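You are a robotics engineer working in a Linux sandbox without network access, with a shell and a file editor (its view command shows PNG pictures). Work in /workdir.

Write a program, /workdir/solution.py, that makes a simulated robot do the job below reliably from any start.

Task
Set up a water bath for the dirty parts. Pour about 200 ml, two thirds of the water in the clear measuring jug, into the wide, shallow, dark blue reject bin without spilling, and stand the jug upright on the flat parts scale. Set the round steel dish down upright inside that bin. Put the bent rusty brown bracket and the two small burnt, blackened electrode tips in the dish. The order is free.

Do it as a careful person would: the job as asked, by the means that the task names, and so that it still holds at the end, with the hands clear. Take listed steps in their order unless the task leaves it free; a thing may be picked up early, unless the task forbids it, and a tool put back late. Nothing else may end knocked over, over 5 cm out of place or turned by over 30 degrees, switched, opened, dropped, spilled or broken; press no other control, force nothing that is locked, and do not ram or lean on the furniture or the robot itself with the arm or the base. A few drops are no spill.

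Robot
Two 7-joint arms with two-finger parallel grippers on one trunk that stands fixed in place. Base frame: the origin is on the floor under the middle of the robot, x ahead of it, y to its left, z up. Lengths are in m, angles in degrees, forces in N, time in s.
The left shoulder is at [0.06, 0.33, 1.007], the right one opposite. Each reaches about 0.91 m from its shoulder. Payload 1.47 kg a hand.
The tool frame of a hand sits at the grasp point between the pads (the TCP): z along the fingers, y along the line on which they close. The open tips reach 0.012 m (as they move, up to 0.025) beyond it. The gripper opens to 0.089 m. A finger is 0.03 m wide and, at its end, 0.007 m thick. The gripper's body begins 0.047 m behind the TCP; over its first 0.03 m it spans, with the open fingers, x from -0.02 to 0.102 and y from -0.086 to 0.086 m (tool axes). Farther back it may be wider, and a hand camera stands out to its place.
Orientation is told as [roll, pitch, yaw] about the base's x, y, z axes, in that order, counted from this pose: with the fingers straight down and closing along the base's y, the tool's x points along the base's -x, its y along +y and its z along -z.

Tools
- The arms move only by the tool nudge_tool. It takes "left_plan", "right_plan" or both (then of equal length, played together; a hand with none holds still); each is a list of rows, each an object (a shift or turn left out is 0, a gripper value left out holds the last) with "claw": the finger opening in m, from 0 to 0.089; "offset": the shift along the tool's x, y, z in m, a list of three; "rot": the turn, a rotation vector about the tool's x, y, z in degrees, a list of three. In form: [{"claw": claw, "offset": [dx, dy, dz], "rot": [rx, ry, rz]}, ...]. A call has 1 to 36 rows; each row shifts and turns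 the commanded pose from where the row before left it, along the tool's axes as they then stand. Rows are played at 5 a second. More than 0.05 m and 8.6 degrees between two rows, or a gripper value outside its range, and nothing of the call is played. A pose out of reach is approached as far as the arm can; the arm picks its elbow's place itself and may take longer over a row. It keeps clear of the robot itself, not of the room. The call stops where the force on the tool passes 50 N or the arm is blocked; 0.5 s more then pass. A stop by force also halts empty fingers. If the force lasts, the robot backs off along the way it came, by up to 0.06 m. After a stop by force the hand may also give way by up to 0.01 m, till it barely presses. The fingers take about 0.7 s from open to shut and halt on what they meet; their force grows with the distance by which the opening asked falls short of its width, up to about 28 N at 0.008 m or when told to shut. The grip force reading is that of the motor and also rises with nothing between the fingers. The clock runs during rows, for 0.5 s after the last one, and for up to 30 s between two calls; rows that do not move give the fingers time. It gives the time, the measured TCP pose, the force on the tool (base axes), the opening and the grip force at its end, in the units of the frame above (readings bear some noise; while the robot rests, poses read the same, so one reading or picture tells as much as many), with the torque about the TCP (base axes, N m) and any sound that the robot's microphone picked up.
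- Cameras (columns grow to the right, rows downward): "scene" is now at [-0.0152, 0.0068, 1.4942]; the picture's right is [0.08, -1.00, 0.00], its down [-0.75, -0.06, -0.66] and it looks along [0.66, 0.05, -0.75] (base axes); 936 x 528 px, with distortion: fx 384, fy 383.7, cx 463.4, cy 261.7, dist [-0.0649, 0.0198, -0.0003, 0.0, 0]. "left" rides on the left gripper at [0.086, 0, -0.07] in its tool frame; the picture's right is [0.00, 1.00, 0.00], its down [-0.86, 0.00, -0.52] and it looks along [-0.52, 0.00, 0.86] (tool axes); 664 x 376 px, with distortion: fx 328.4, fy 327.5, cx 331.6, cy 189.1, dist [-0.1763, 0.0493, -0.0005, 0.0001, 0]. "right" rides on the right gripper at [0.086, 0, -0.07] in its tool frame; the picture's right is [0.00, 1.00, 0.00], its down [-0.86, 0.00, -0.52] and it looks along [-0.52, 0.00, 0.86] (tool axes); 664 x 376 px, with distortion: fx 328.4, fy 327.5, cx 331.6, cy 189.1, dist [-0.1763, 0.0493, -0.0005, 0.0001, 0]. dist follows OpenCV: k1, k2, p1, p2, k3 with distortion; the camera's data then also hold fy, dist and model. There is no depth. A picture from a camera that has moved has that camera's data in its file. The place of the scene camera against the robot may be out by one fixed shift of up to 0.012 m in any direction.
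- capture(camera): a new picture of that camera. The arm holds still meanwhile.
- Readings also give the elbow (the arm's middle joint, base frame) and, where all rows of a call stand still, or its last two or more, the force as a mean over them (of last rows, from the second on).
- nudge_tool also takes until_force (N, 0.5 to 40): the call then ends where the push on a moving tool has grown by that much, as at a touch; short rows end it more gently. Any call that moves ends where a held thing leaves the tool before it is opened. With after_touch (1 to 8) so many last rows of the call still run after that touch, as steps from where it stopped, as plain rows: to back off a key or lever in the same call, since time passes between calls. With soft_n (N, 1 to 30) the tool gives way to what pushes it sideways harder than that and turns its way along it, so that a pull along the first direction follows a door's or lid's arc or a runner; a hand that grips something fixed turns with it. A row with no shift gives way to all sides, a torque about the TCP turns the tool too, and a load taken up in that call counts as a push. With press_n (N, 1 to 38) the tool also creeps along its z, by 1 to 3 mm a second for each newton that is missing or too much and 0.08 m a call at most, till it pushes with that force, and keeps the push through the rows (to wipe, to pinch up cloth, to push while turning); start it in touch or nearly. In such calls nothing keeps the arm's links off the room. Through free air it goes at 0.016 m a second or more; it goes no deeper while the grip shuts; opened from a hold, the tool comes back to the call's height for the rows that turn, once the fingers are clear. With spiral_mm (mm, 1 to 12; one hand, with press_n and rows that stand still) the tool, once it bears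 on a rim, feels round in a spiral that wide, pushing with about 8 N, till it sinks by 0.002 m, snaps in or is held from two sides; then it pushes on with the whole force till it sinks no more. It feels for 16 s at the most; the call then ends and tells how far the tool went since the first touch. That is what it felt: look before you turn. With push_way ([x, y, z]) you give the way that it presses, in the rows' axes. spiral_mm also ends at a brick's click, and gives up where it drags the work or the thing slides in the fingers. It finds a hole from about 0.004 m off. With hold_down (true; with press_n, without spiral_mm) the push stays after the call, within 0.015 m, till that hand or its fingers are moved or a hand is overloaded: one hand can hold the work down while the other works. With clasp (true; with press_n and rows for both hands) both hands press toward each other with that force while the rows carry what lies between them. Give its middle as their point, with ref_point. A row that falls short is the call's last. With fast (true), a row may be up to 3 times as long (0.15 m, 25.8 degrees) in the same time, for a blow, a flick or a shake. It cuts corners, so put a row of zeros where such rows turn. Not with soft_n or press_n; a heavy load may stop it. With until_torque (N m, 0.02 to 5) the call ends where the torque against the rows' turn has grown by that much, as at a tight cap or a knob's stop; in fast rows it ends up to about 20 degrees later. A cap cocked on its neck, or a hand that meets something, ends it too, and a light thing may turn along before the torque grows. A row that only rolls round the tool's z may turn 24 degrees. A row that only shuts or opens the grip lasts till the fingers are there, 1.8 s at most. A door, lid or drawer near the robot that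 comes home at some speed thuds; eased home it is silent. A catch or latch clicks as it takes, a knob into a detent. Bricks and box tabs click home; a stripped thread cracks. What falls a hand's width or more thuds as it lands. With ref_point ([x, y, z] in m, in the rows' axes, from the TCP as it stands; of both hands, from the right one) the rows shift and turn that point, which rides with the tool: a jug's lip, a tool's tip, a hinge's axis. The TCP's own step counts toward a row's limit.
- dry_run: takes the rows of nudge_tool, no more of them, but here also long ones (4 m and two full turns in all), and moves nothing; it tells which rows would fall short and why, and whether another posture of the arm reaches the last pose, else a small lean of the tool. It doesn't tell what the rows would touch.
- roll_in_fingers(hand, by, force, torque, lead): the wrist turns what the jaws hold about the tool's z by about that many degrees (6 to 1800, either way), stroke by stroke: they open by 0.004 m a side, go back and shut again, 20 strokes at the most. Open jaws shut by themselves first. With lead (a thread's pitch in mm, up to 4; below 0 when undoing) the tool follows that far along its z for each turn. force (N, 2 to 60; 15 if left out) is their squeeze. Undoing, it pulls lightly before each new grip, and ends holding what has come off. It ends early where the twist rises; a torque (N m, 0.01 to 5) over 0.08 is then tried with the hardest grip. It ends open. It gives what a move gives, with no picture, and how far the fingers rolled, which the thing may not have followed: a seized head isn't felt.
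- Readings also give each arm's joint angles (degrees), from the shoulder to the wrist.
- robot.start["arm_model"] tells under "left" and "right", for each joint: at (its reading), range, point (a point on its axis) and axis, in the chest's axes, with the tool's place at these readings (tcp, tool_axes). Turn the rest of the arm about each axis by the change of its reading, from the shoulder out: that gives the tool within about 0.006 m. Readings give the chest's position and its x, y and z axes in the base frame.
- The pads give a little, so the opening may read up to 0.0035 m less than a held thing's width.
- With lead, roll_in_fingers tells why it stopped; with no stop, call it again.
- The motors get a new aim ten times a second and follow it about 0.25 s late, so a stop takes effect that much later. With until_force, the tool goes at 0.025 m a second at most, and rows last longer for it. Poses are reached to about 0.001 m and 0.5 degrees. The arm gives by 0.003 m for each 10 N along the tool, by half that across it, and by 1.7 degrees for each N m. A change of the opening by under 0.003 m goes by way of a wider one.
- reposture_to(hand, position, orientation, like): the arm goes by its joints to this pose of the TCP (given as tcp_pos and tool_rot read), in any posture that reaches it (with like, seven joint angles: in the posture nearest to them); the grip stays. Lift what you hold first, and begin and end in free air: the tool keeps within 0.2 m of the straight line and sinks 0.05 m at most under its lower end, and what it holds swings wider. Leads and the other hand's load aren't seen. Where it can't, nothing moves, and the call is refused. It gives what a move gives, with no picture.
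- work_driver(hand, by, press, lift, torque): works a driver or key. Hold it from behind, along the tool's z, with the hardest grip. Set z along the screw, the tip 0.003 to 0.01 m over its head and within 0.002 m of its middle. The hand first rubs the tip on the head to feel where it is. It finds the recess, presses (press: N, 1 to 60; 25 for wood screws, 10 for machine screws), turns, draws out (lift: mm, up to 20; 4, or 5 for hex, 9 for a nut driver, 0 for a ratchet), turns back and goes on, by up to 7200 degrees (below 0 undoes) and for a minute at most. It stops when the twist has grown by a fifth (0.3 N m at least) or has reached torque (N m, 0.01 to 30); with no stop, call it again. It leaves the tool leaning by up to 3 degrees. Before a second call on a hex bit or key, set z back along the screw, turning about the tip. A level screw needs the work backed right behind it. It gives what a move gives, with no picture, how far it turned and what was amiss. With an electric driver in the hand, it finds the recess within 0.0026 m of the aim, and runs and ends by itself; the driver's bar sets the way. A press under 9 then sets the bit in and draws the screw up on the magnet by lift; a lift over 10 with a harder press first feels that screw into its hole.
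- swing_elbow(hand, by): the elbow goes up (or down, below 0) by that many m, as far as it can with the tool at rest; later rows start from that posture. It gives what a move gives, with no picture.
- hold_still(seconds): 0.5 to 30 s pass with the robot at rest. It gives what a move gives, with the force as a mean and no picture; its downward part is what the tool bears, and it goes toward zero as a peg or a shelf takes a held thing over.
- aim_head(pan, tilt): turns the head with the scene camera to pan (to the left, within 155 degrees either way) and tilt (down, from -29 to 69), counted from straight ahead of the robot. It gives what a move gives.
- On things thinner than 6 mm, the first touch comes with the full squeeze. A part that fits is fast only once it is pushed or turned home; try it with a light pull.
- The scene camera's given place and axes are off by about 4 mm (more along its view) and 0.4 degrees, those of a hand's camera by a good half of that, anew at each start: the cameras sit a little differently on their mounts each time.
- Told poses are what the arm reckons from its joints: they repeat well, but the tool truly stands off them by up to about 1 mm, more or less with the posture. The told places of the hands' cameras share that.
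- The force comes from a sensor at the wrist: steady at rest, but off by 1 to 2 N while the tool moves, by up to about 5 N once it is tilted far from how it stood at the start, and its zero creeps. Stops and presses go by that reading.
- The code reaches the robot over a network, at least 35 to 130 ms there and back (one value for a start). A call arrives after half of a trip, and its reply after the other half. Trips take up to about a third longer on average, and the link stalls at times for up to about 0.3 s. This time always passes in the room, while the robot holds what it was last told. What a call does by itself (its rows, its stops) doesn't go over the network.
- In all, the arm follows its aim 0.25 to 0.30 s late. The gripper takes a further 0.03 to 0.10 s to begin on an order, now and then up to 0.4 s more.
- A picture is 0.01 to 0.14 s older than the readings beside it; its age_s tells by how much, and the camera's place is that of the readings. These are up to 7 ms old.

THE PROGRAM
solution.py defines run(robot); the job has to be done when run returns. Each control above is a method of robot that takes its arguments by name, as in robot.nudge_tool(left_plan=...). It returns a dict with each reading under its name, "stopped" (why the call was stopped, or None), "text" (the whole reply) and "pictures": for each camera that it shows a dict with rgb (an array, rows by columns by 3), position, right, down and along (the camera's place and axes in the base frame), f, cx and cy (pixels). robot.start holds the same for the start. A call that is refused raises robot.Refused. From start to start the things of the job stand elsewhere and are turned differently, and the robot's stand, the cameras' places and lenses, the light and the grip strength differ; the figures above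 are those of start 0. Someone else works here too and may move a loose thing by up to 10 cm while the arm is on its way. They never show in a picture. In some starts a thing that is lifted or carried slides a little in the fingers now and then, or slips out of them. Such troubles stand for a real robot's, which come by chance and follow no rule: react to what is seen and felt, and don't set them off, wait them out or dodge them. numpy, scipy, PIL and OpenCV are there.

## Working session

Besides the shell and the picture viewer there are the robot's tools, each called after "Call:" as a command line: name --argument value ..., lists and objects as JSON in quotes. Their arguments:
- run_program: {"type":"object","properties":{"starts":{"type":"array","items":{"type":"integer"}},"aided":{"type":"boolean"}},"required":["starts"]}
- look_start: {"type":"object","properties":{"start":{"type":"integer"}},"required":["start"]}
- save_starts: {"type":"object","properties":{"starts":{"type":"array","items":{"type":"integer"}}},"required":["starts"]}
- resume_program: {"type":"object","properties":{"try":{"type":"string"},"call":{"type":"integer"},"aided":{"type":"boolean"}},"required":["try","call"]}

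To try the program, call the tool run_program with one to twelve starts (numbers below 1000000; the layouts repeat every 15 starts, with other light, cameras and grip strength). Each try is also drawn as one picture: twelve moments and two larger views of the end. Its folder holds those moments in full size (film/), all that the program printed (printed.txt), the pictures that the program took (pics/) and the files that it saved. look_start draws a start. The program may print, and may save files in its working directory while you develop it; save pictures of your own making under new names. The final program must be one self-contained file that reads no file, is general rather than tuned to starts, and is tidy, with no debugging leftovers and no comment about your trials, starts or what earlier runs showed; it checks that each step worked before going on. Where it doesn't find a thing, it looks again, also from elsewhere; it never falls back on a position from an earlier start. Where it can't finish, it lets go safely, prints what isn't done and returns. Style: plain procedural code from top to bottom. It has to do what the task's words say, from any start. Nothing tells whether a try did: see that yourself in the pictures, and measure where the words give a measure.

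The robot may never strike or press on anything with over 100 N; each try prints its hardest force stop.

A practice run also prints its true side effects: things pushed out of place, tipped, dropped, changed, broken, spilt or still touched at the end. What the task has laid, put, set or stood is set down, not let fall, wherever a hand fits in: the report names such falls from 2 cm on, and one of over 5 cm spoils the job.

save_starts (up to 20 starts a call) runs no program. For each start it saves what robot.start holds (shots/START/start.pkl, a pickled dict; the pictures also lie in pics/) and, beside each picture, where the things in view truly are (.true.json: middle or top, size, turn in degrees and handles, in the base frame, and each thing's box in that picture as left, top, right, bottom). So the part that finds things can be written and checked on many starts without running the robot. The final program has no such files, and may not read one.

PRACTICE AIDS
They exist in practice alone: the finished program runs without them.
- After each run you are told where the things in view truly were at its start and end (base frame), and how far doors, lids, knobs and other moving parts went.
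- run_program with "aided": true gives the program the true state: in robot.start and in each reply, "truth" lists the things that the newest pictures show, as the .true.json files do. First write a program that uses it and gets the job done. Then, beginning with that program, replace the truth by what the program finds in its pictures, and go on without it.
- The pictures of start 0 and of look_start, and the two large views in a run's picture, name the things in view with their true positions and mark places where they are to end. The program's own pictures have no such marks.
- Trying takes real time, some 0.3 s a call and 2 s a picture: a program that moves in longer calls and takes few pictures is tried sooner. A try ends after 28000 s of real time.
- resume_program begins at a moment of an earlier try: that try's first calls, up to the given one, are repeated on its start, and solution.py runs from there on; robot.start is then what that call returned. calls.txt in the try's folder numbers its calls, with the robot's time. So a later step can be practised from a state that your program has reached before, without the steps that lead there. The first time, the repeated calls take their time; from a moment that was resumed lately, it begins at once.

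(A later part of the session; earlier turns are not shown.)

View /workdir/m0.png

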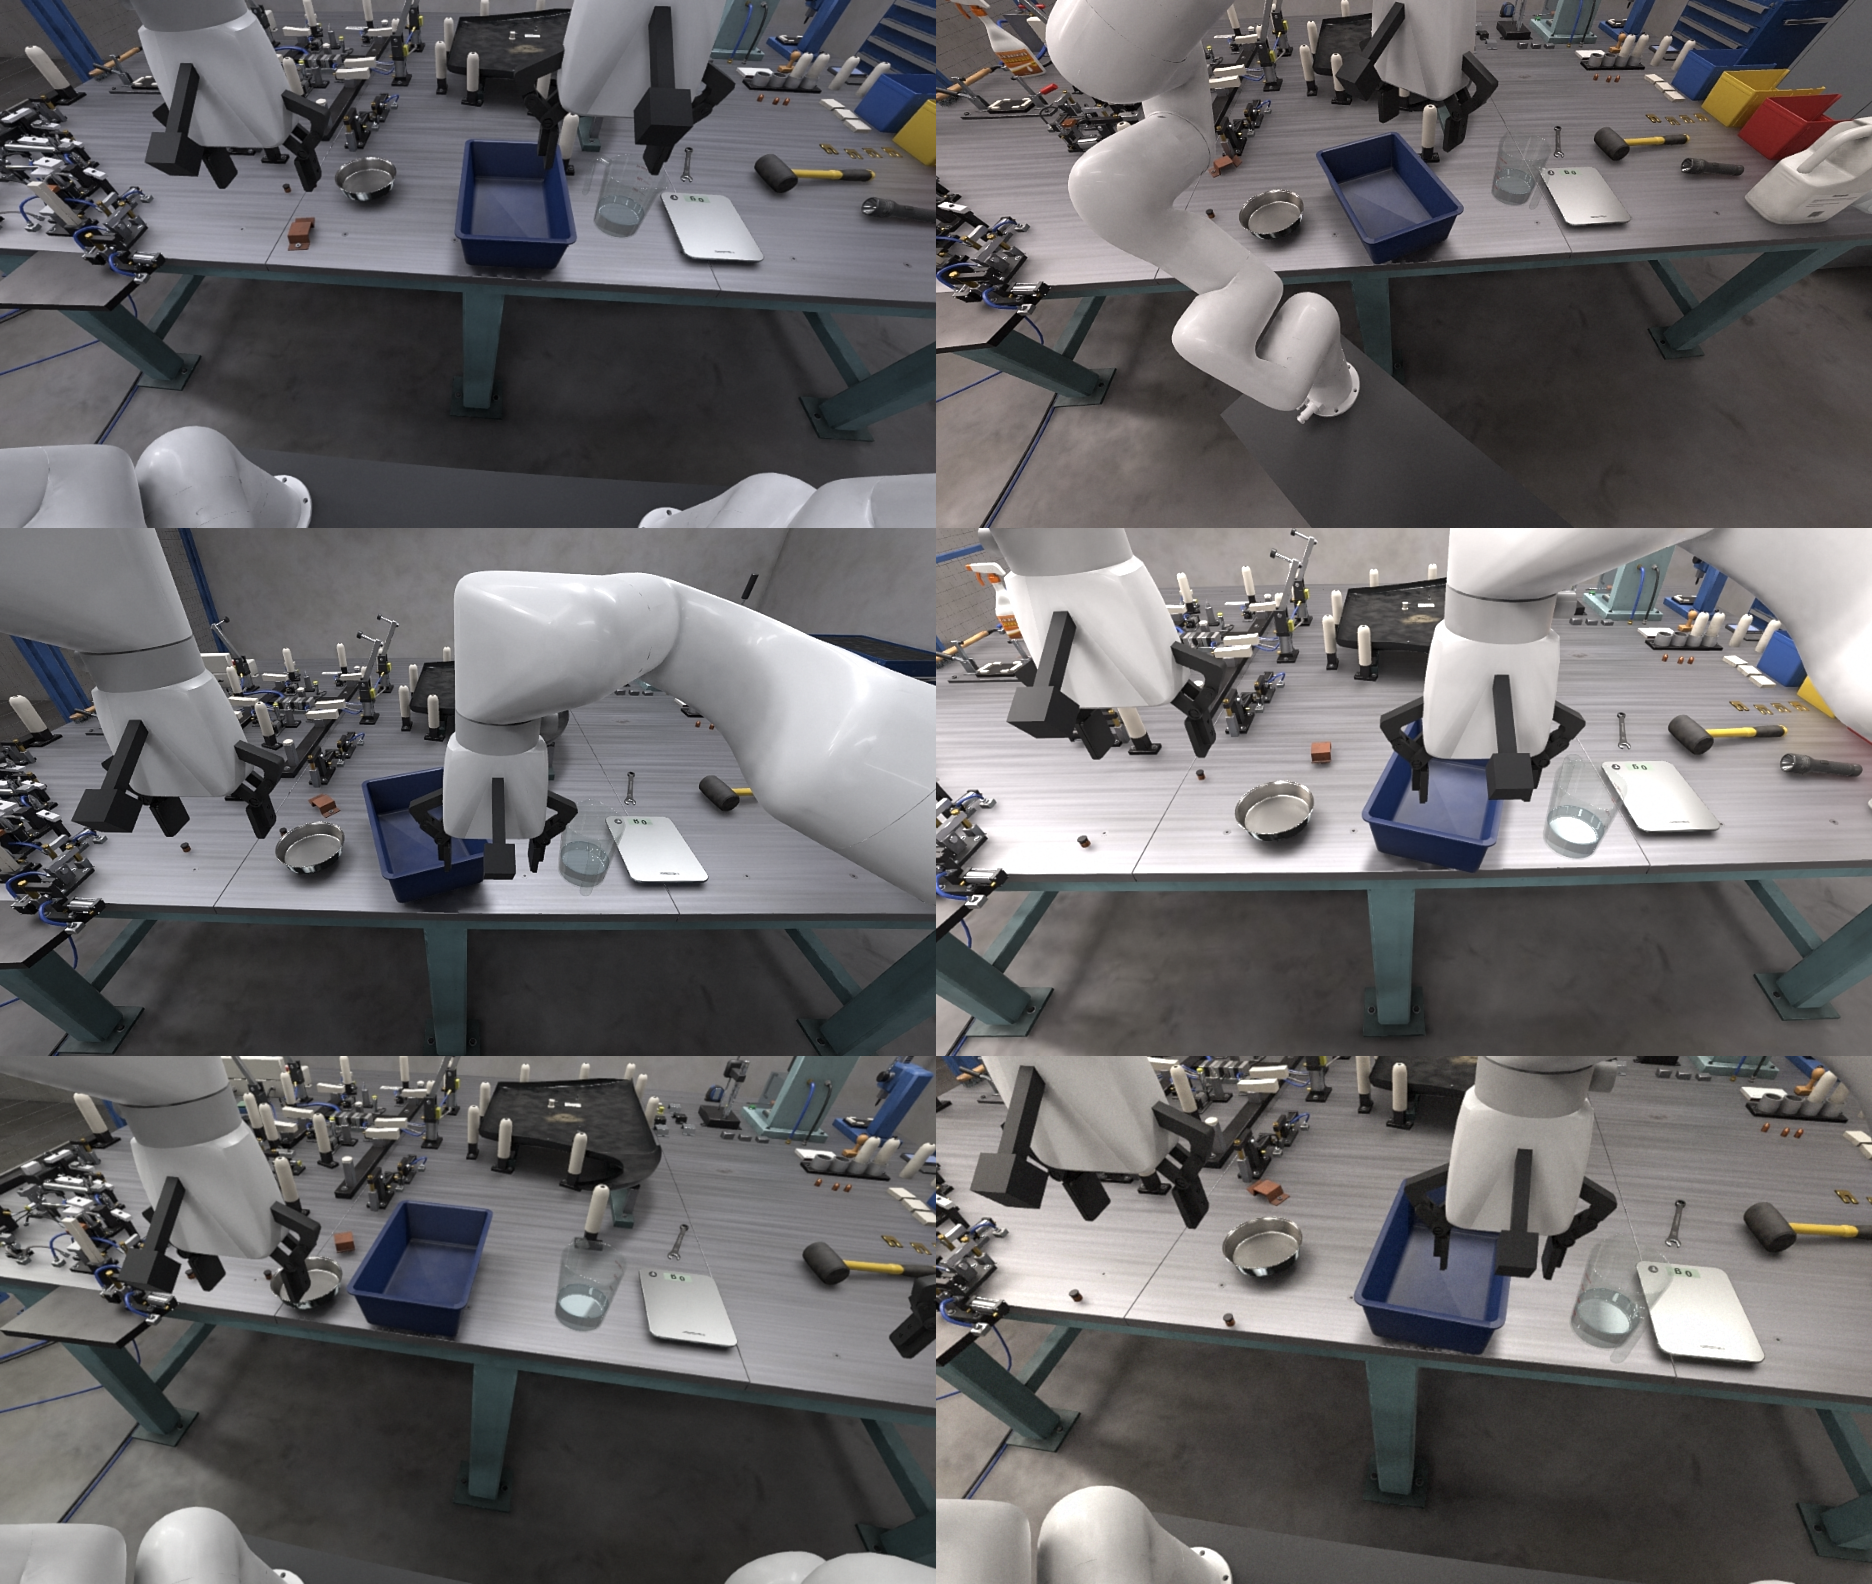

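View /workdir/m1.png

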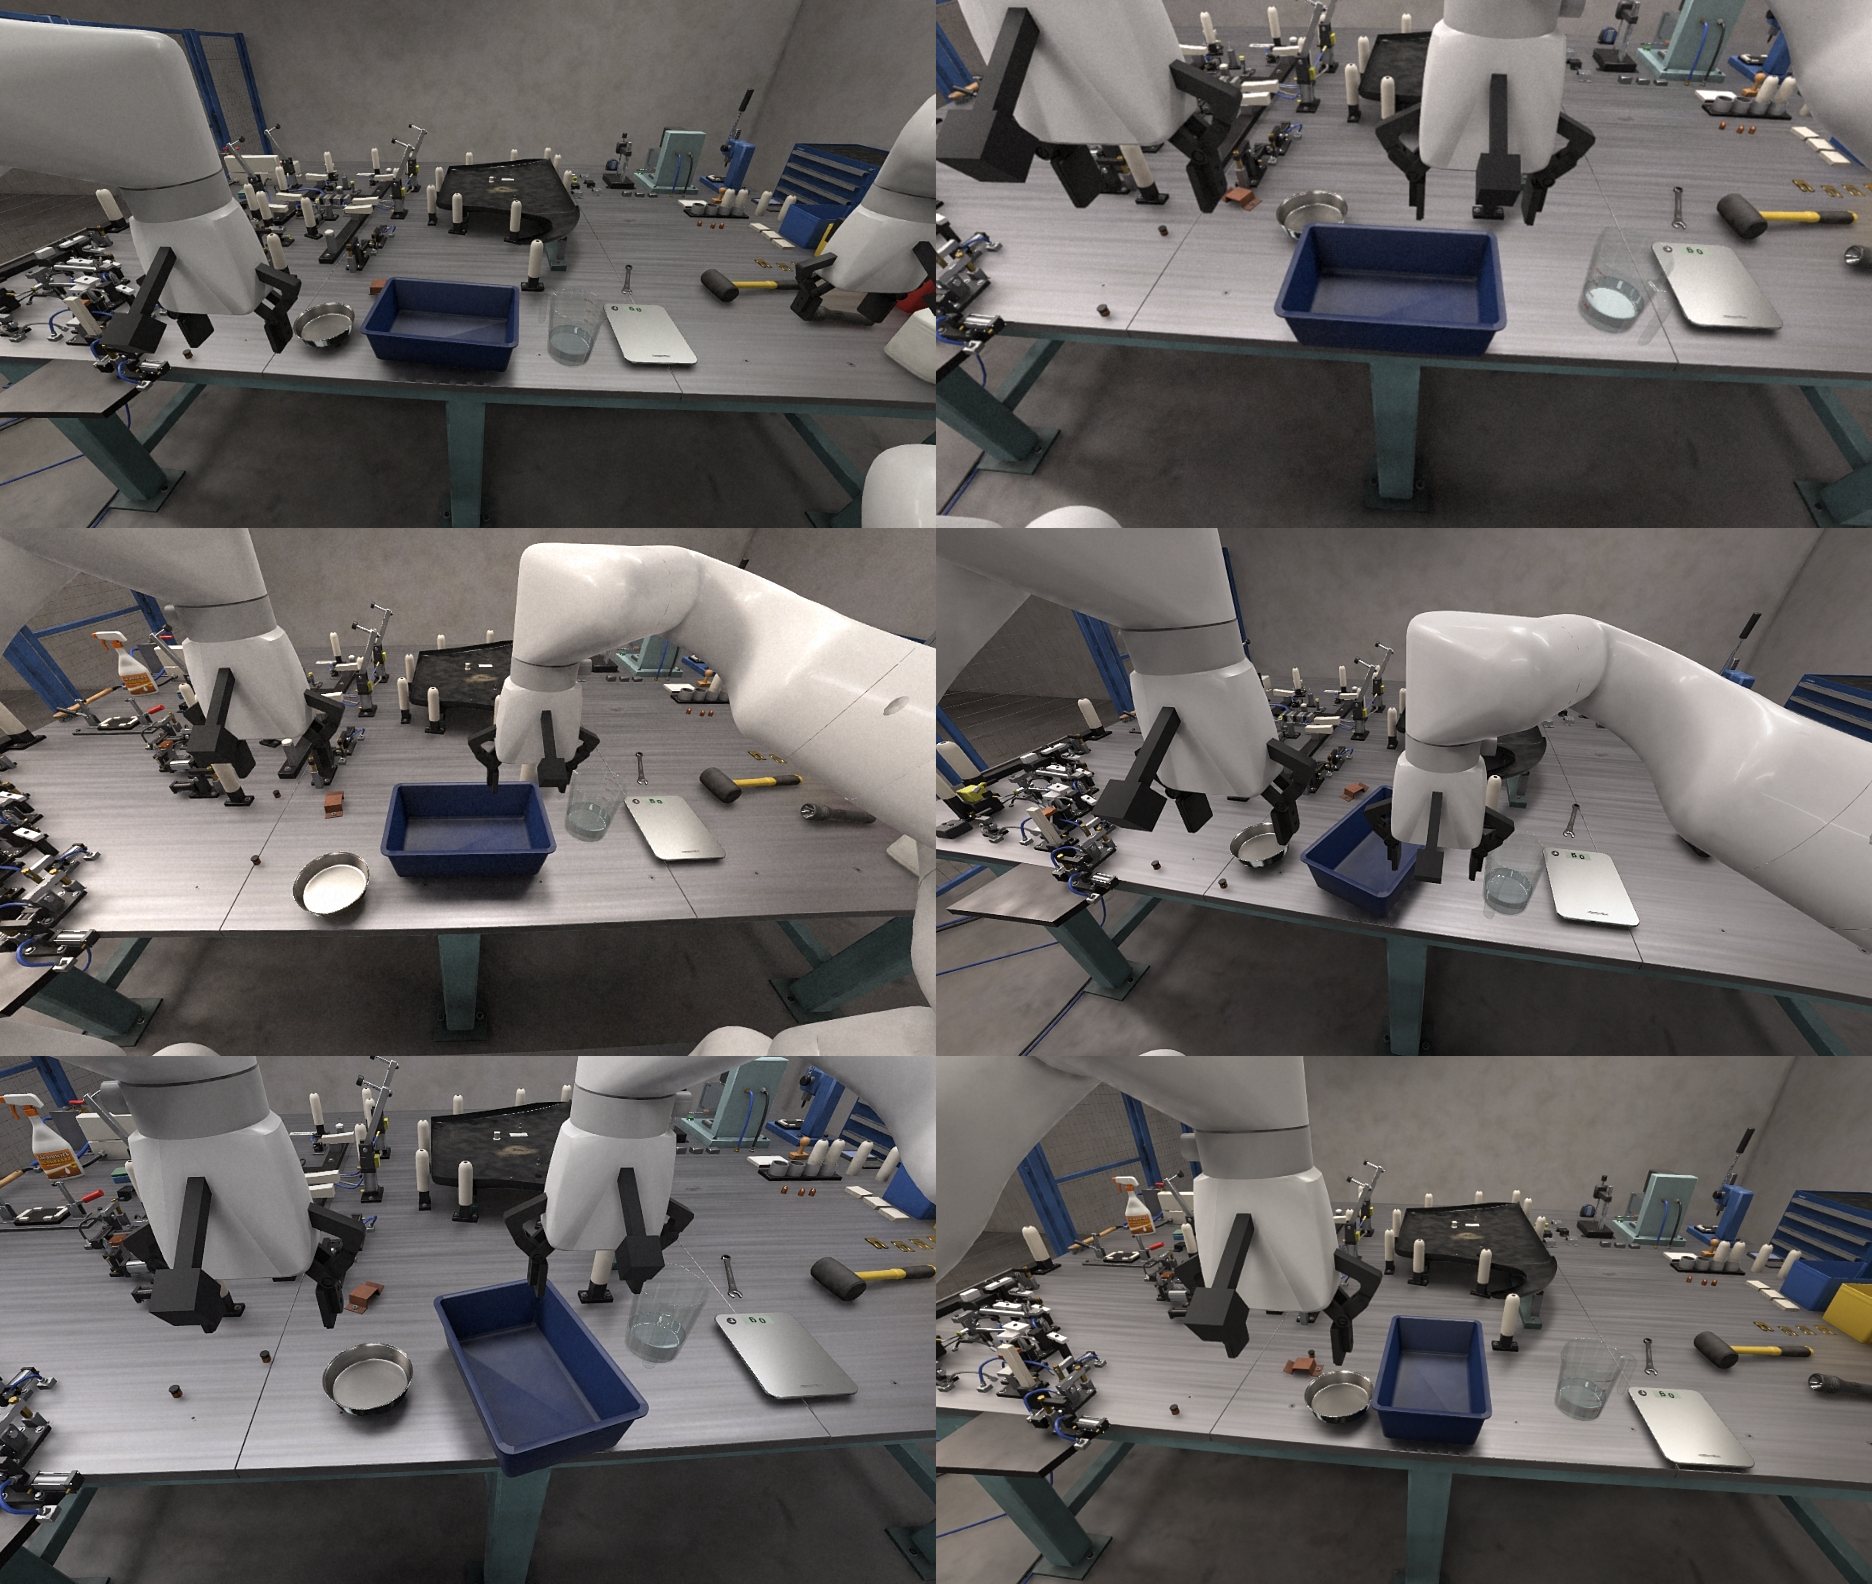

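```bash
cd /workdir; python3 -c "
from PIL import Image
import json
W=Image.new('RGB',(400*4,400*3))
k=0
for s in [0,1,2,3,4,5,7,10,11,12,13,14]:
    im=Image.open(f'shots/{s}/pics/000_scene.png')
    for t in json.load(open(f'shots/{s}/pics/000_scene.true.json'))['things']:
        if t['name']=='measuring jug' and 'box' in t:
            l,tp,r,b=t['box'];cx=(l+r)//2;cy=(tp+b)//2
            W.paste(im.crop((cx-66,cy-66,cx+67,cy+67)).resize((400,400),Image.BICUBIC),((k%4)*400,(k//4)*400));k+=1
W.save('m_jug.png')
"
```

```text
(no output)
```

View /workdir/m_jug.png

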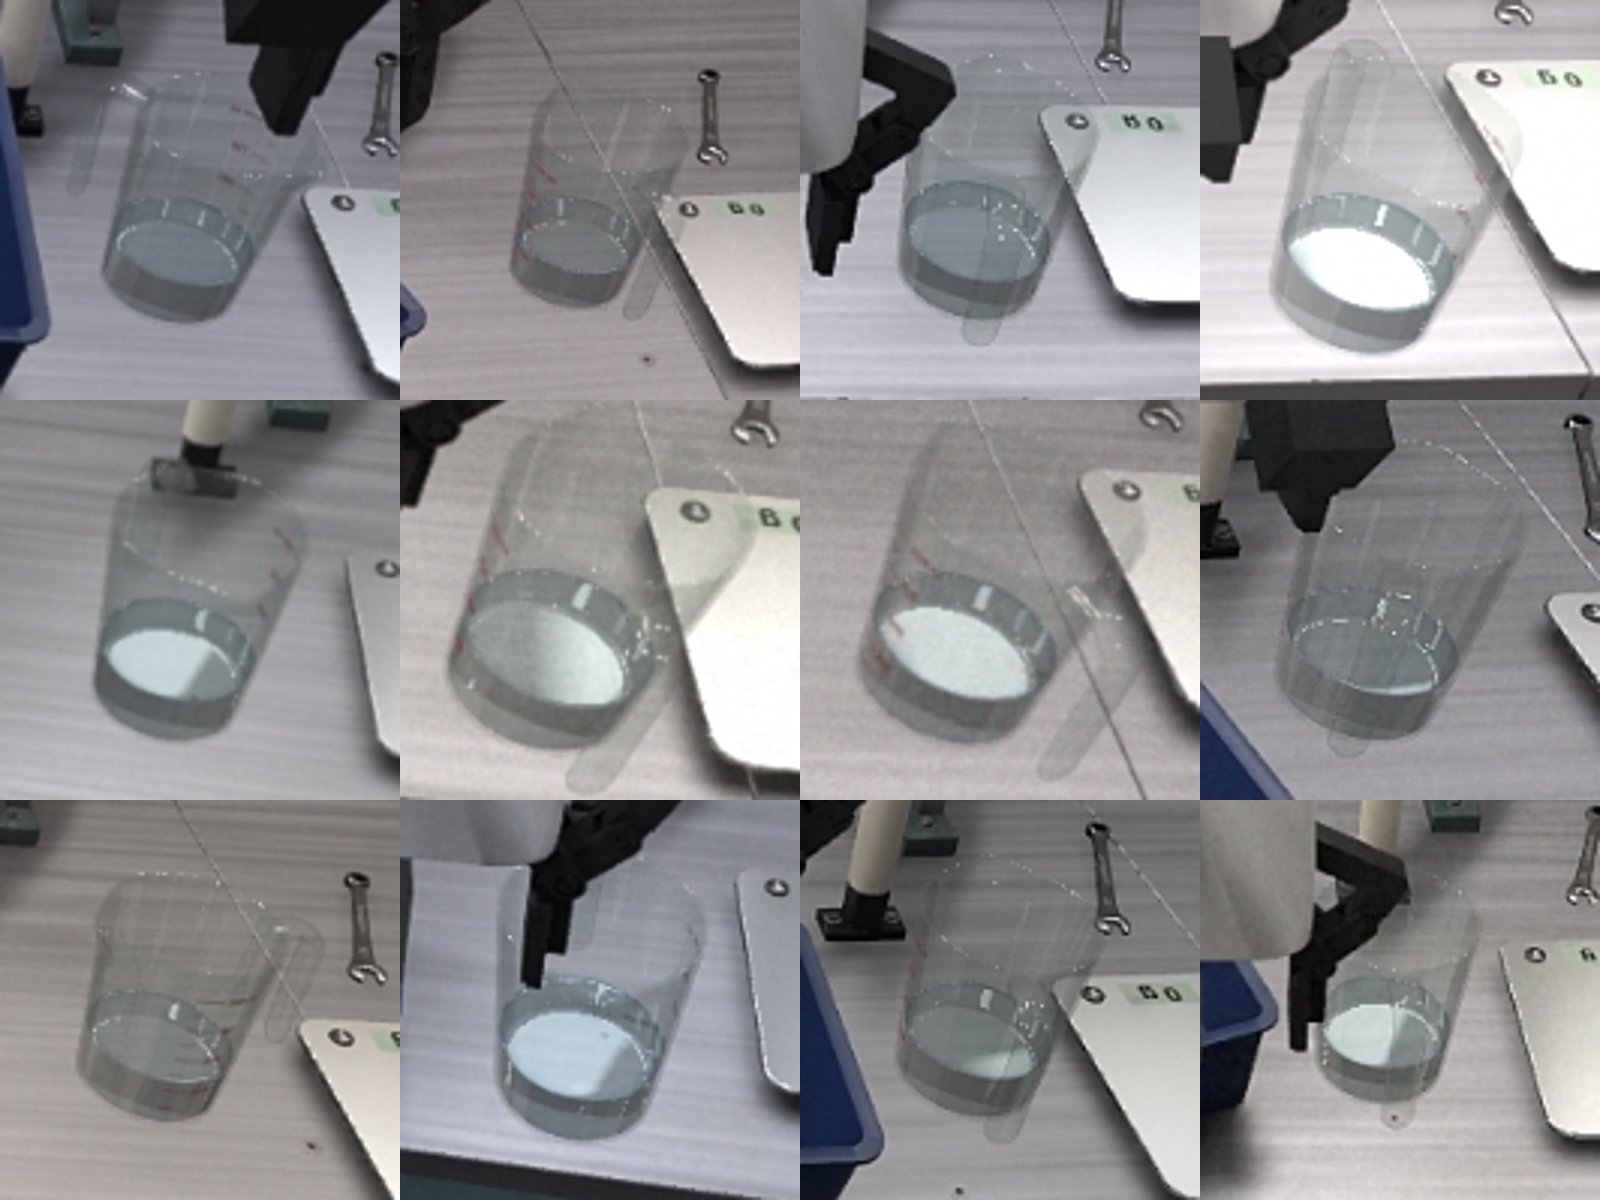

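```bash
mkdir -p /workdir/dev && cd /workdir/dev && cat > base0.py <<'EOF'
import numpy as np, cv2, pickle, time
from scipy.spatial.transform import Rotation as Rot
R_DOWN = np.diag([-1.0, 1.0, -1.0])
UP = np.array([0, 0, 1.0])
def unit(v):
    v = np.asarray(v, float); return v / np.linalg.norm(v)
def turn(axis, deg):
    return Rot.from_rotvec(unit(axis) * np.radians(deg)).as_matrix()
def heading(deg):
    return np.array([np.cos(np.radians(deg)), np.sin(np.radians(deg)), 0])
def pose(st, hand):
    return np.array(st[hand + '_tcp_pos'], float), Rot.from_euler('xyz', st[hand + '_tool_rot'], degrees=True).as_matrix() @ R_DOWN
def rpy(R):
    return Rot.from_matrix(R @ R_DOWN.T).as_euler('xyz', degrees=True).tolist()
def frame(z, x):
    z = unit(z); x = unit(x - np.dot(x, z) * z); return np.column_stack([x, np.cross(z, x), z])
def rows_through(p, R, poses, step=0.045, ang=8.0):
    rows = []
    for q, Q in poses:
        rv = Rot.from_matrix(R.T @ Q).as_rotvec()
        n = max(1, int(np.ceil(max(np.linalg.norm(q - p) / step, np.degrees(np.linalg.norm(rv)) / ang))))
        d = (q - p) / n; dR = Rot.from_rotvec(rv / n).as_matrix()
        for i in range(n):
            rows.append({'offset': (R.T @ d).tolist(), 'rot': np.degrees(rv / n).tolist()})
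            R = R @ dR
        p = q
    return rows
S = {}
def go(robot, hand, poses, step=0.045, ang=8.0, claw=None, **kw):
    p, R = pose(S['st'], hand)
    rows = rows_through(p, R, poses, step, ang)
    if claw is not None: rows[0]['claw'] = claw
    for i in range(0, len(rows), 36):
        S['st'] = robot.nudge_tool(**{hand + '_plan': rows[i:i + 36]}, **kw)
        if S['st']['stopped']: print('STOP', S['st']['stopped']); break
    p, R = pose(S['st'], hand)
    print(hand, 'err', np.round(p - poses[-1][0], 4), round(np.degrees(Rot.from_matrix(R.T @ poses[-1][1]).magnitude()), 1), S['st'][hand + '_joint angles'])
    return S['st']
def cam_pose(cam, target, up_hint):
    """tool pose such that the camera at cam looks at target; tool x is toward up_hint"""
    along = unit(target - cam)
    C = frame(along, up_hint)
    R = C @ turn([0, 1, 0], 31.1)
    return cam - R @ np.array([0.086, 0, -0.07]), R
def thing(truth, name):
    return [t for t in truth if t['name'] == name]
EOF
cat > ex1.py <<'EOF'
def run(robot):
    S['st'] = robot.start
    tr = robot.start['truth']
    print(tr)
    jug = thing(tr, 'measuring jug')[0]
    c = np.array(jug['centre'])
    shots = []
    def snap(h):
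        r = robot.capture(camera=h); shots.append(r['pictures'][h]); return r
    for cam in [c + [-0.02, 0, 0.27], c + [-0.15, 0, 0.22], c + [-0.24, 0, 0.12], c + [-0.17, -0.17, 0.12]]:
        p, R = cam_pose(cam, c, np.array([-1, 0, 0.0]) if cam[2]-c[2]>0.2 else -UP*0+np.array([0,0,1.0]))
        print(np.round(p,3), rpy(R))
        try:
            r = robot.reposture_to(hand='right', position=p.tolist(), orientation=rpy(R)); S['st'] = r
            print(r['text'])
        except robot.Refused as e:
            print('refused', e); continue
        r = snap('right')
    print(r['text']); print(r.keys())
    for name in ['bent rusty bracket', 'burnt electrode tip', 'steel parts dish']:
        c = np.array(thing(tr, name)[0]['centre'])
        go(robot, 'left', [(c + [-0.04, 0, 0.2], R_DOWN)])
        r = go(robot, 'left', [(c + [-0.02, 0, 0.08], R_DOWN)])
        print(r['text'], r['pictures'].keys())
        snap('left')
    r = robot.dry_run(left_plan=[{'offset': [-0.3, 0, 0]}, {'offset': [0.3, 0, 0], 'rot':[0,0,100]}])
    print(r)
    snap('scene')
EOF
cat base0.py ex1.py > ../solution.py
```

```text
(no output)
```

Call:
run_program --starts '[0]' --aided true

```text
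start 0: the program ran to its end; ended at 21 s after 18 calls; force stops 0; side effects: none; picture: runs/002_start0/film.png
truly, at the start (base frame, m): measuring jug middle [0.67, -0.281, 0.972], turned 46.0 degrees; blue reject bin middle [0.659, -0.05, 0.95], turned -90.0 degrees; parts scale pan top [0.642, -0.5, 0.918], turned 90.0 degrees; steel parts dish middle [0.749, 0.303, 0.921], turned -133.0 degrees; reject bin top [0.659, -0.05, 0.904], turned -90.0 degrees; bent rusty bracket middle [0.569, 0.41, 0.911], turned 8.0 degrees; burnt electrode tip middle [0.747, 0.446, 0.909], turned 48.0 degrees; burnt electrode tip middle [0.724, 0.506, 0.909], turned -165.0 degrees
truly, at the end (base frame, m): measuring jug middle [0.67, -0.281, 0.972], turned 46.0 degrees; blue reject bin middle [0.659, -0.05, 0.95], turned -90.0 degrees; parts scale pan top [0.642, -0.5, 0.918], turned 90.0 degrees; steel parts dish middle [0.749, 0.303, 0.921], turned -133.0 degrees; reject bin top [0.659, -0.05, 0.904], turned -90.0 degrees; bent rusty bracket middle [0.569, 0.41, 0.911], turned 8.0 degrees; burnt electrode tip middle [0.747, 0.446, 0.909], turned 48.0 degrees; burnt electrode tip middle [0.724, 0.506, 0.909], turned -165.0 degrees; parts scale middle [0.66, -0.5, 0.909], turned 90.0 degrees; parts scale tare button middle [0.746, -0.445, 0.919], slid to -0.0 (shut 0.0, open 0.002); spanner middle [0.92, -0.54, 0.904], turned 160.0 degrees
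truly, parts that move: parts scale tare button slides from 0 (shut) to 2 (open) mm: -0 at the start, -0 to -0 on the way, -0 at the end
681, 1.1261]
right_tcp_pos: [0.5539, -0.3969, 1.012]
right_tool_rot: [178.5, 85.5, 43.4]
right_ft_force: [-2.3, -0.4, -1.2]
right_wrist_torque: [0.12, -0.1, -0.2]
right_finger_gap: 0.0888
right_grip_force: 0.1
right_joint angles: [66.9, -62.6, -90.1, 137.9, 63.1, 33.7, -137.5]
right_elbow: [0.0059, -0.5899, 1.1419]
left joints allow a turn about the tool's z of: [10.0, -340.0]
chest position: [0.0, 0.0002, 1.0069]
chest axes: [[1.0, -0.0001, 0.0], [0.0001, 1.0, -0.0002], [0.0, 0.0002, 1.0]]
head pan, tilt: [4.4, 48.5] dict_keys([])
{'stopped': None, 'text': 'left hand would fall short: row 1, 2 (row 1: the arm is stretched; short by 0.292 m and 0.0 degrees; another posture of the arm reaches the last pose)', 'left hand would fall short': 'row 1, 2 (row 1: the arm is stretched; short by 0.292 m and 0.0 degrees; another posture of the arm reaches the last pose)', 'truth': [{'name': 'measuring jug', 'centre': [0.67, -0.281, 0.972], 'size': [0.173, 0.12, 0.145], 'yaw': 46.0, 'tilt': 0, 'foot_top_z': [0.9, 1.045], 'handles': [[0.726, -0.224, 0.98]]}, {'name': 'blue reject bin', 'centre': [0.659, -0.05, 0.95], 'size': [0.21, 0.33, 0.1], 'yaw': -90.0, 'tilt': 0, 'foot_top_z': [0.9, 1.0]}, {'name': 'parts scale pan', 'top': [0.642, -0.5, 0.918], 'size': [0.146, 0.14], 'yaw': 90.0}, {'name': 'steel parts dish', 'centre': [0.749, 0.303, 0.921], 'size': [0.15, 0.146, 0.042], 'yaw': -133.0, 'tilt': 0, 'foot_top_z': [0.9, 0.942]}, {'name': 'reject bin', 'top': [0.659, -0.05, 0.904], 'size': [0.178, 0.298], 'yaw': -90.0}, {'name': 'bent rusty bracket', 'centre': [0.569, 0.41, 0.911], 'size': [0.09, 0.044, 0.022], 'yaw': 8.0, 'tilt': 0, 'foot_top_z':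 [0.9, 0.922]}, {'name': 'burnt electrode tip', 'centre': [0.747, 0.446, 0.909], 'size': [0.018, 0.018, 0.018], 'yaw': 48.0, 'tilt': 0, 'foot_top_z': [0.9, 0.918]}, {'name': 'burnt electrode tip', 'centre': [0.724, 0.506, 0.909], 'size': [0.018, 0.018, 0.018], 'yaw': -165.0, 'tilt': 0, 'foot_top_z': [0.9, 0.918]}, {'name': 'parts scale', 'centre': [0.66, -0.5, 0.909], 'size': [0.17, 0.22, 0.018], 'yaw': 90.0, 'tilt': 0, 'foot_top_z': [0.9, 0.918]}, {'name': 'parts scale tare button', 'centre': [0.746, -0.445, 0.919], 'handles': [[0.746, -0.445, 0.921]], 'moves': 'slides', 'axis': [0.0, 0.0, -1.0], 'now': -0.0, 'shut_open': [0.0, 0.002]}, {'name': 'spanner', 'centre': [0.92, -0.54, 0.904], 'size': [0.174, 0.03, 0.009], 'yaw': 160.0, 'tilt': 1, 'foot_top_z': [0.898, 0.909], 'handles': [[0.92, -0.539, 0.904]]}], 'pictures': {}}
```

```bash
cd /workdir; ls runs/002_start0 runs/002_start0/pics; head -c 5000 runs/002_start0/printed.txt | tail -c 3500; cat runs/002_start0/calls.txt | cut -c1-150; cat > dev/mont.py <<'EOF'
import sys
from PIL import Image
def mont(files,out,cols=2,scale=1.0):
    ims=[Image.open(f).convert('RGB') for f in files]
    w=int(max(i.width for i in ims)*scale);h=int(max(i.height for i in ims)*scale)
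    W=Image.new('RGB',(w*cols,h*((len(ims)+cols-1)//cols)))
    for k,i in enumerate(ims):
        W.paste(i.resize((int(i.width*scale),int(i.height*scale)),Image.BICUBIC),((k%cols)*w,(k//cols)*h))
    W.save(out)
if __name__=='__main__':
    mont(sys.argv[4:],sys.argv[1],int(sys.argv[2]),float(sys.argv[3]))
EOF
python3 dev/mont.py m.png 2 1.4 $(ls runs/002_start0/pics/*right.png | tail -n +2)
```

```text
runs/002_start0:
calls.txt
film
film.png
pics
printed.txt
solution.py

runs/002_start0/pics:
000_left.json
000_left.png
000_right.json
000_right.png
000_scene.json
000_scene.png
003_right.json
003_right.png
006_right.json
006_right.png
009_right.json
009_right.png
012_left.json
012_left.png
016_left.json
016_left.png
019_left.json
019_left.png
021_scene.json
021_scene.png
115.2, -148.9]
left_elbow: [0.0019, 0.413, 1.2871]
right_tcp_pos: [0.6104, -0.2811, 1.1271]
right_tool_rot: [0.1, -3.0, 0.2]
right_ft_force: [0.1, 0.0, 0.2]
right_wrist_torque: [0.0, 0.03, 0.01]
right_finger_gap: 0.0888
right_grip_force: 0.0
right_joint angles: [-44.9, 48.9, 99.3, 69.0, -54.2, 107.9, -146.3]
right_elbow: [0.2491, -0.4449, 1.206]
chest position: [0.0, -0.0001, 1.0069]
chest axes: [[1.0, -0.0002, 0.0], [0.0002, 1.0, 0.0], [0.0, 0.0, 1.0]]
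head pan, tilt: [4.4, 48.5]
[ 0.507 -0.281  1.012] [180.0, 85.46505117707802, 0.0]
clock: 5.9
left_tcp_pos: [0.31, 0.2401, 1.256]
left_tool_rot: [-0.1, 0.0, 0.1]
left_ft_force: [0.1, -0.3, 0.1]
left_wrist_torque: [0.04, 0.01, 0.0]
left_finger_gap: 0.0888
left_grip_force: 0.1
left_joint angles: [47.4, -29.6, -14.8, 93.3, -8.0, 115.2, -148.9]
left_elbow: [0.0019, 0.413, 1.2871]
right_tcp_pos: [0.5067, -0.2815, 1.0114]
right_tool_rot: [179.1, 85.5, -0.9]
right_ft_force: [-2.3, -1.1, -0.9]
right_wrist_torque: [-0.02, -0.1, 0.17]
right_finger_gap: 0.0888
right_grip_force: 0.0
right_joint angles: [-37.2, -35.4, 54.7, 165.2, -164.1, 52.4, -162.0]
right_elbow: [-0.0299, -0.208, 1.2626]
chest position: [0.0, 0.0, 1.0069]
chest axes: [[1.0, -0.0001, 0.0], [0.0001, 1.0, 0.0], [0.0, 0.0, 1.0]]
head pan, tilt: [4.4, 48.5]
[ 0.554 -0.397  1.012] [-179.99999999999994, 85.42535201660972, 45.000000000000036]
clock: 11.2
left_tcp_pos: [0.3099, 0.2401, 1.2561]
left_tool_rot: [-0.1, 0.0, 0.1]
left_ft_force: [0.1, -0.4, 0.4]
left_wrist_torque: [0.05, 0.01, -0.01]
left_finger_gap: 0.0888
left_grip_force: 0.0
left_joint angles: [47.4, -29.6, -14.8, 93.3, -8.0, 115.2, -148.9]
left_elbow: [0.0019, 0.413, 1.2871]
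right_tcp_pos: [0.5541, -0.3969, 1.0115]
right_tool_rot: [179.6, 85.5, 44.6]
right_ft_force: [-2.0, -0.5, -0.8]
right_wrist_torque: [0.07, -0.04, -0.14]
right_finger_gap: 0.0888
right_grip_force: 0.1
right_joint angles: [66.9, -62.6, -90.2, 137.9, 63.2, 33.8, -137.6]
right_elbow: [0.0059, -0.5901, 1.1408]
chest position: [0.0, 0.0, 1.0069]
chest axes: [[1.0, 0.0, 0.0], [0.0, 1.0, 0.0], [0.0, 0.0, 1.0]]
head pan, tilt: [4.4, 48.5]
taken
dict_keys(['stopped', 'text', 'taken', 'truth', 'pictures'])
left err [-0.0002  0.0015 -0.0002] 0.1 [88.4, -18.5, -84.4, 92.3, -18.4, 89.8, -175.4]
left err [-0.0003 -0.0017 -0.0001] 0.1 [96.5, -36.5, -87.5, 105.8, -37.2, 78.9, -161.9]
clock: 14.7
left_tcp_pos: [0.5487, 0.4083, 0.9909]
left_tool_rot: [0.0, 0.1, 0.1]
left_ft_force: [0.1, -0.3, 0.0]
left_wrist_torque: [0.06, 0.0, 0.0]
left_finger_gap: 0.0888
left_grip_force: 0.2
left_joint angles: [96.5, -36.5, -87.5, 105.8, -37.2, 78.9, -161.9]
left_elbow: [0.1319, 0.4951, 1.244]
right_tcp_pos: [0.5539, -0.3968, 1.0117]
right_tool_rot: [178.7, 85.5, 43.7]
right_ft_force: [-1.9, -0.6, -1.1]
right_wrist_torque: [0.11, -0.08, -0.13]
right_finger_gap: 0.0888
right_grip_force: 0.0
right_joint angles: [66.9, -62.6, -90.1, 138.0, 63.2, 33.7, -137.6]
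right_elbow: [0.0059, -0.5899, 1.1419]
left joints allow a turn about the tool's z of: [20.0, -360.0]
chest position: [0.0, 0.0, 1.0069]
chest axes: [[1.0, -0.0001, 0.0], [0.0001, 1.0, 0.0], [0.0, 0.0, 1.0]]
head pan, tilt: [4.4, 48.5] dict_keys([])
left err [-0.0264 -0.006  -0.0201] 0.3 [150.3, -53.7, -106.4, 33.2, -56.3, 111.6, -175.3]
left err [-0.0005 -0.0007  0.0014] 0.1 [151.7, -63.0, -108.3, 34.3, -60.0, 102.5, -175.2]
clock: 17.7
left_tcp_pos: [0.7265, 0.4453, 0.9904]
left_tool_rot: [0.0, 0.0, -0.1]
left_ft_force: [0.4, -0.3, 0.0]
left_wrist_torque: [0.05, 0.05, 0.0]
left_finge1 2.7 s reposture_to
2 2.8 s capture
3 5.9 s reposture_to
4 5.9 s capture
5 11.2 s reposture_to
6 11.2 s capture
7 13.4 s nudge_tool
8 14.7 s nudge_tool
9 14.7 s capture
10 16.5 s nudge_tool
11 17.7 s nudge_tool
12 17.7 s capture
13 19.1 s nudge_tool
14 20.4 s nudge_tool
15 20.5 s capture
16 20.5 s dry_run
17 20.6 s capture
```

View /workdir/m.png

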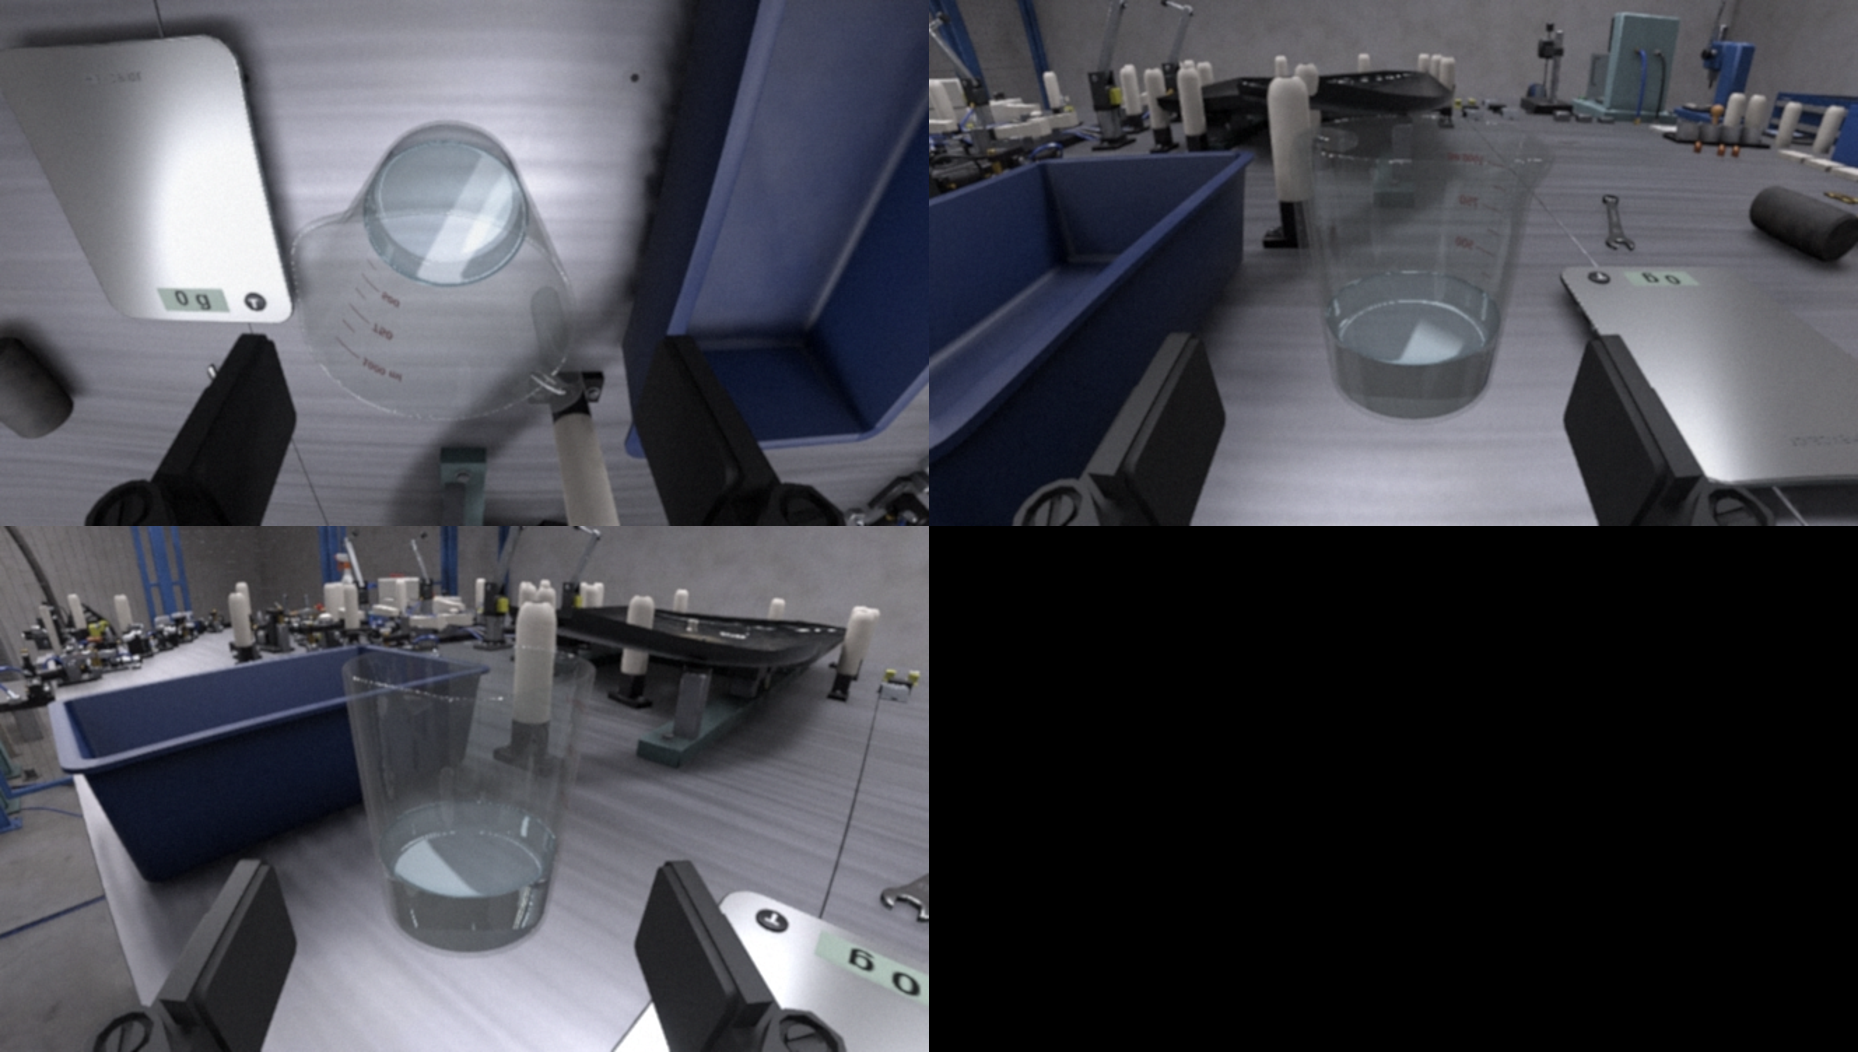

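```bash
cd /workdir; python3 dev/mont.py m.png 2 1.3 $(ls runs/002_start0/pics/*left.png | tail -n +2)
```

```text
(no output)
```

View /workdir/m.png

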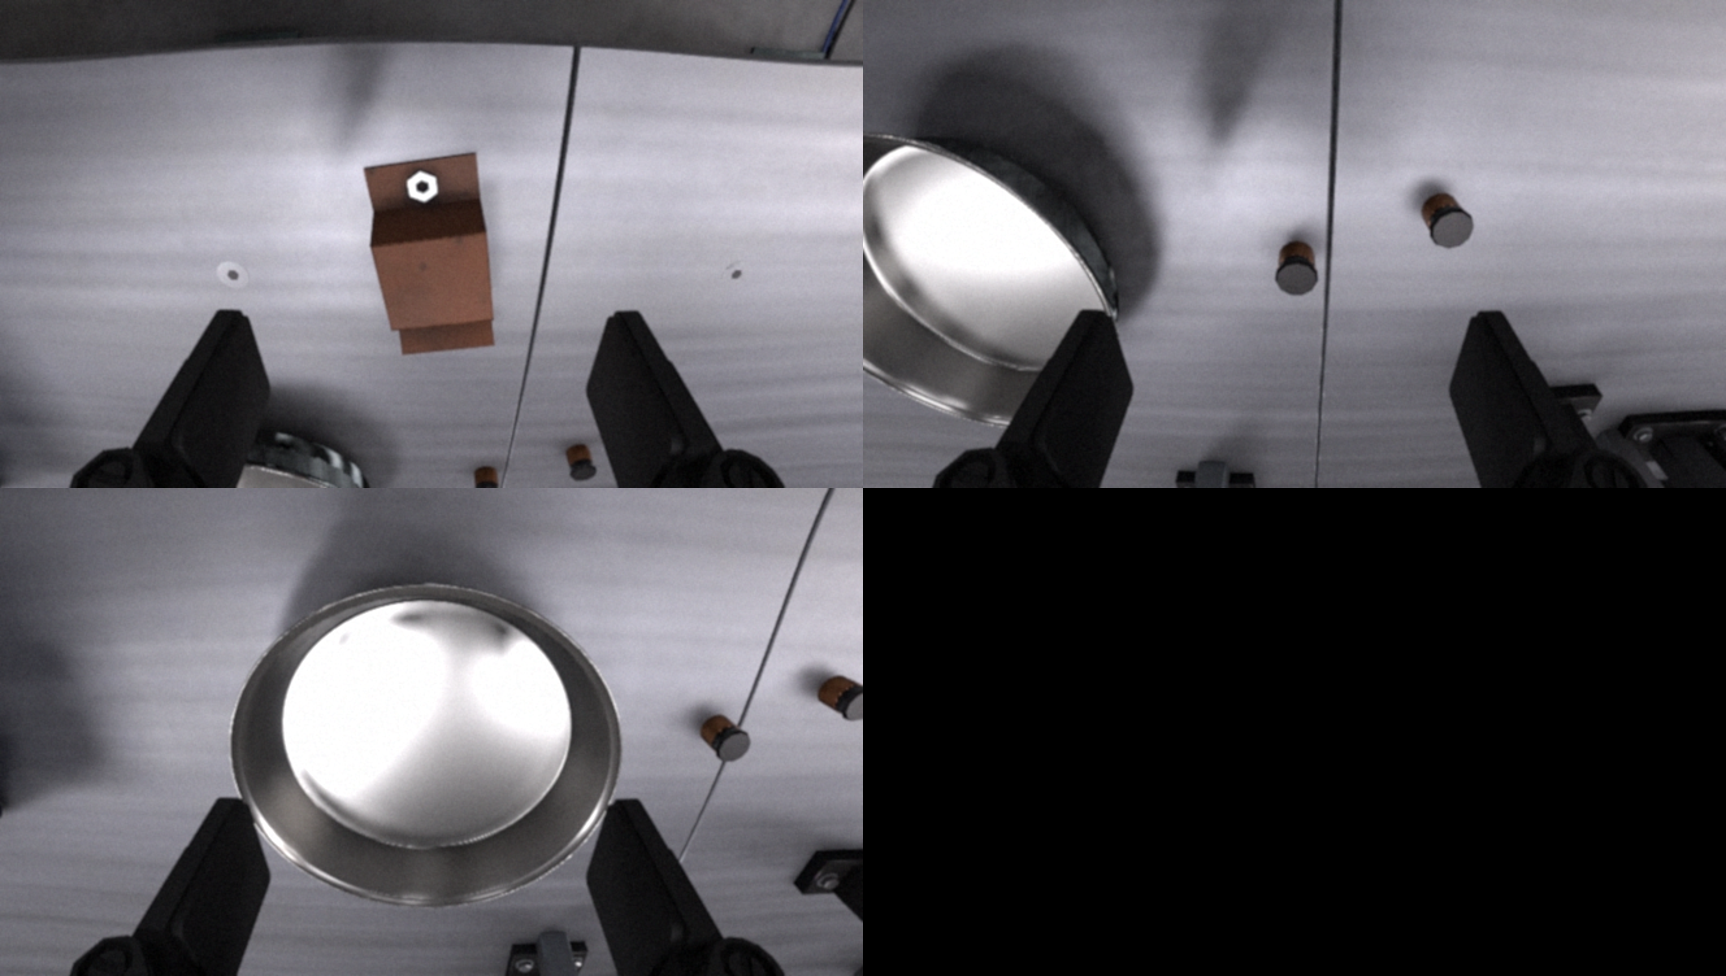

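```bash
cd /workdir/dev && cat > ex2.py <<'EOF'
def run(robot):
    S['st'] = robot.start
    tr = robot.start['truth']
    jug = thing(tr, 'measuring jug')[0]
    c = np.array(jug['centre']); yaw = jug['yaw']
    for az, d, h in [(yaw-90, 0.25, 0.10), (yaw-90, 0.2, 0.16), (yaw-60, 0.22, 0.15), (yaw-120,0.2,0.17), (180,0.1,0.26),(180,0.03,0.28)]:
        cam = c + heading(az)*d + UP*h
        p, R = cam_pose(cam, c+UP*0.01, UP if h<0.2 else heading(az))
        try:
            r = robot.reposture_to(hand='right', position=p.tolist(), orientation=rpy(R)); S['st'] = r
        except robot.Refused as e:
            print('refused', e); continue
        robot.hold_still(seconds=0.5)
        robot.capture(camera='right')
EOF
cat base0.py ex2.py > ../solution.py
cat > vis.py <<'EOF'
import numpy as np, cv2, json
from PIL import Image
def load(f):
    p=json.load(open(f.replace('.png','.json')))
    for k in ['position','right','down','along','dist']: p[k]=np.array(p[k],float)
    p['rgb']=np.array(Image.open(f).convert('RGB'))
    return p
def project(pic, P):
    d=np.asarray(P,float)-pic['position']
    z=d@pic['along']; x=d@pic['right']/z; y=d@pic['down']/z
    k1,k2,p1,p2,k3=pic['dist']; r=x*x+y*y; g=1+r*(k1+r*(k2+r*k3))
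    return np.stack([pic['cx']+pic['f']*(x*g+2*p1*x*y+p2*(r+2*x*x)), pic['cy']+pic['fy']*(y*g+p1*(r+2*y*y)+2*p2*x*y)],-1)
def planeview(pic,o,u,v,ur,vr,res):
    U,V=np.meshgrid(np.arange(ur[0],ur[1],res),np.arange(vr[1],vr[0],-res))
    px=project(pic,o+U[...,None]*u+V[...,None]*v).astype(np.float32)
    return cv2.remap(pic['rgb'],px[...,0],px[...,1],cv2.INTER_CUBIC)
EOF
```

```text
(no output)
```

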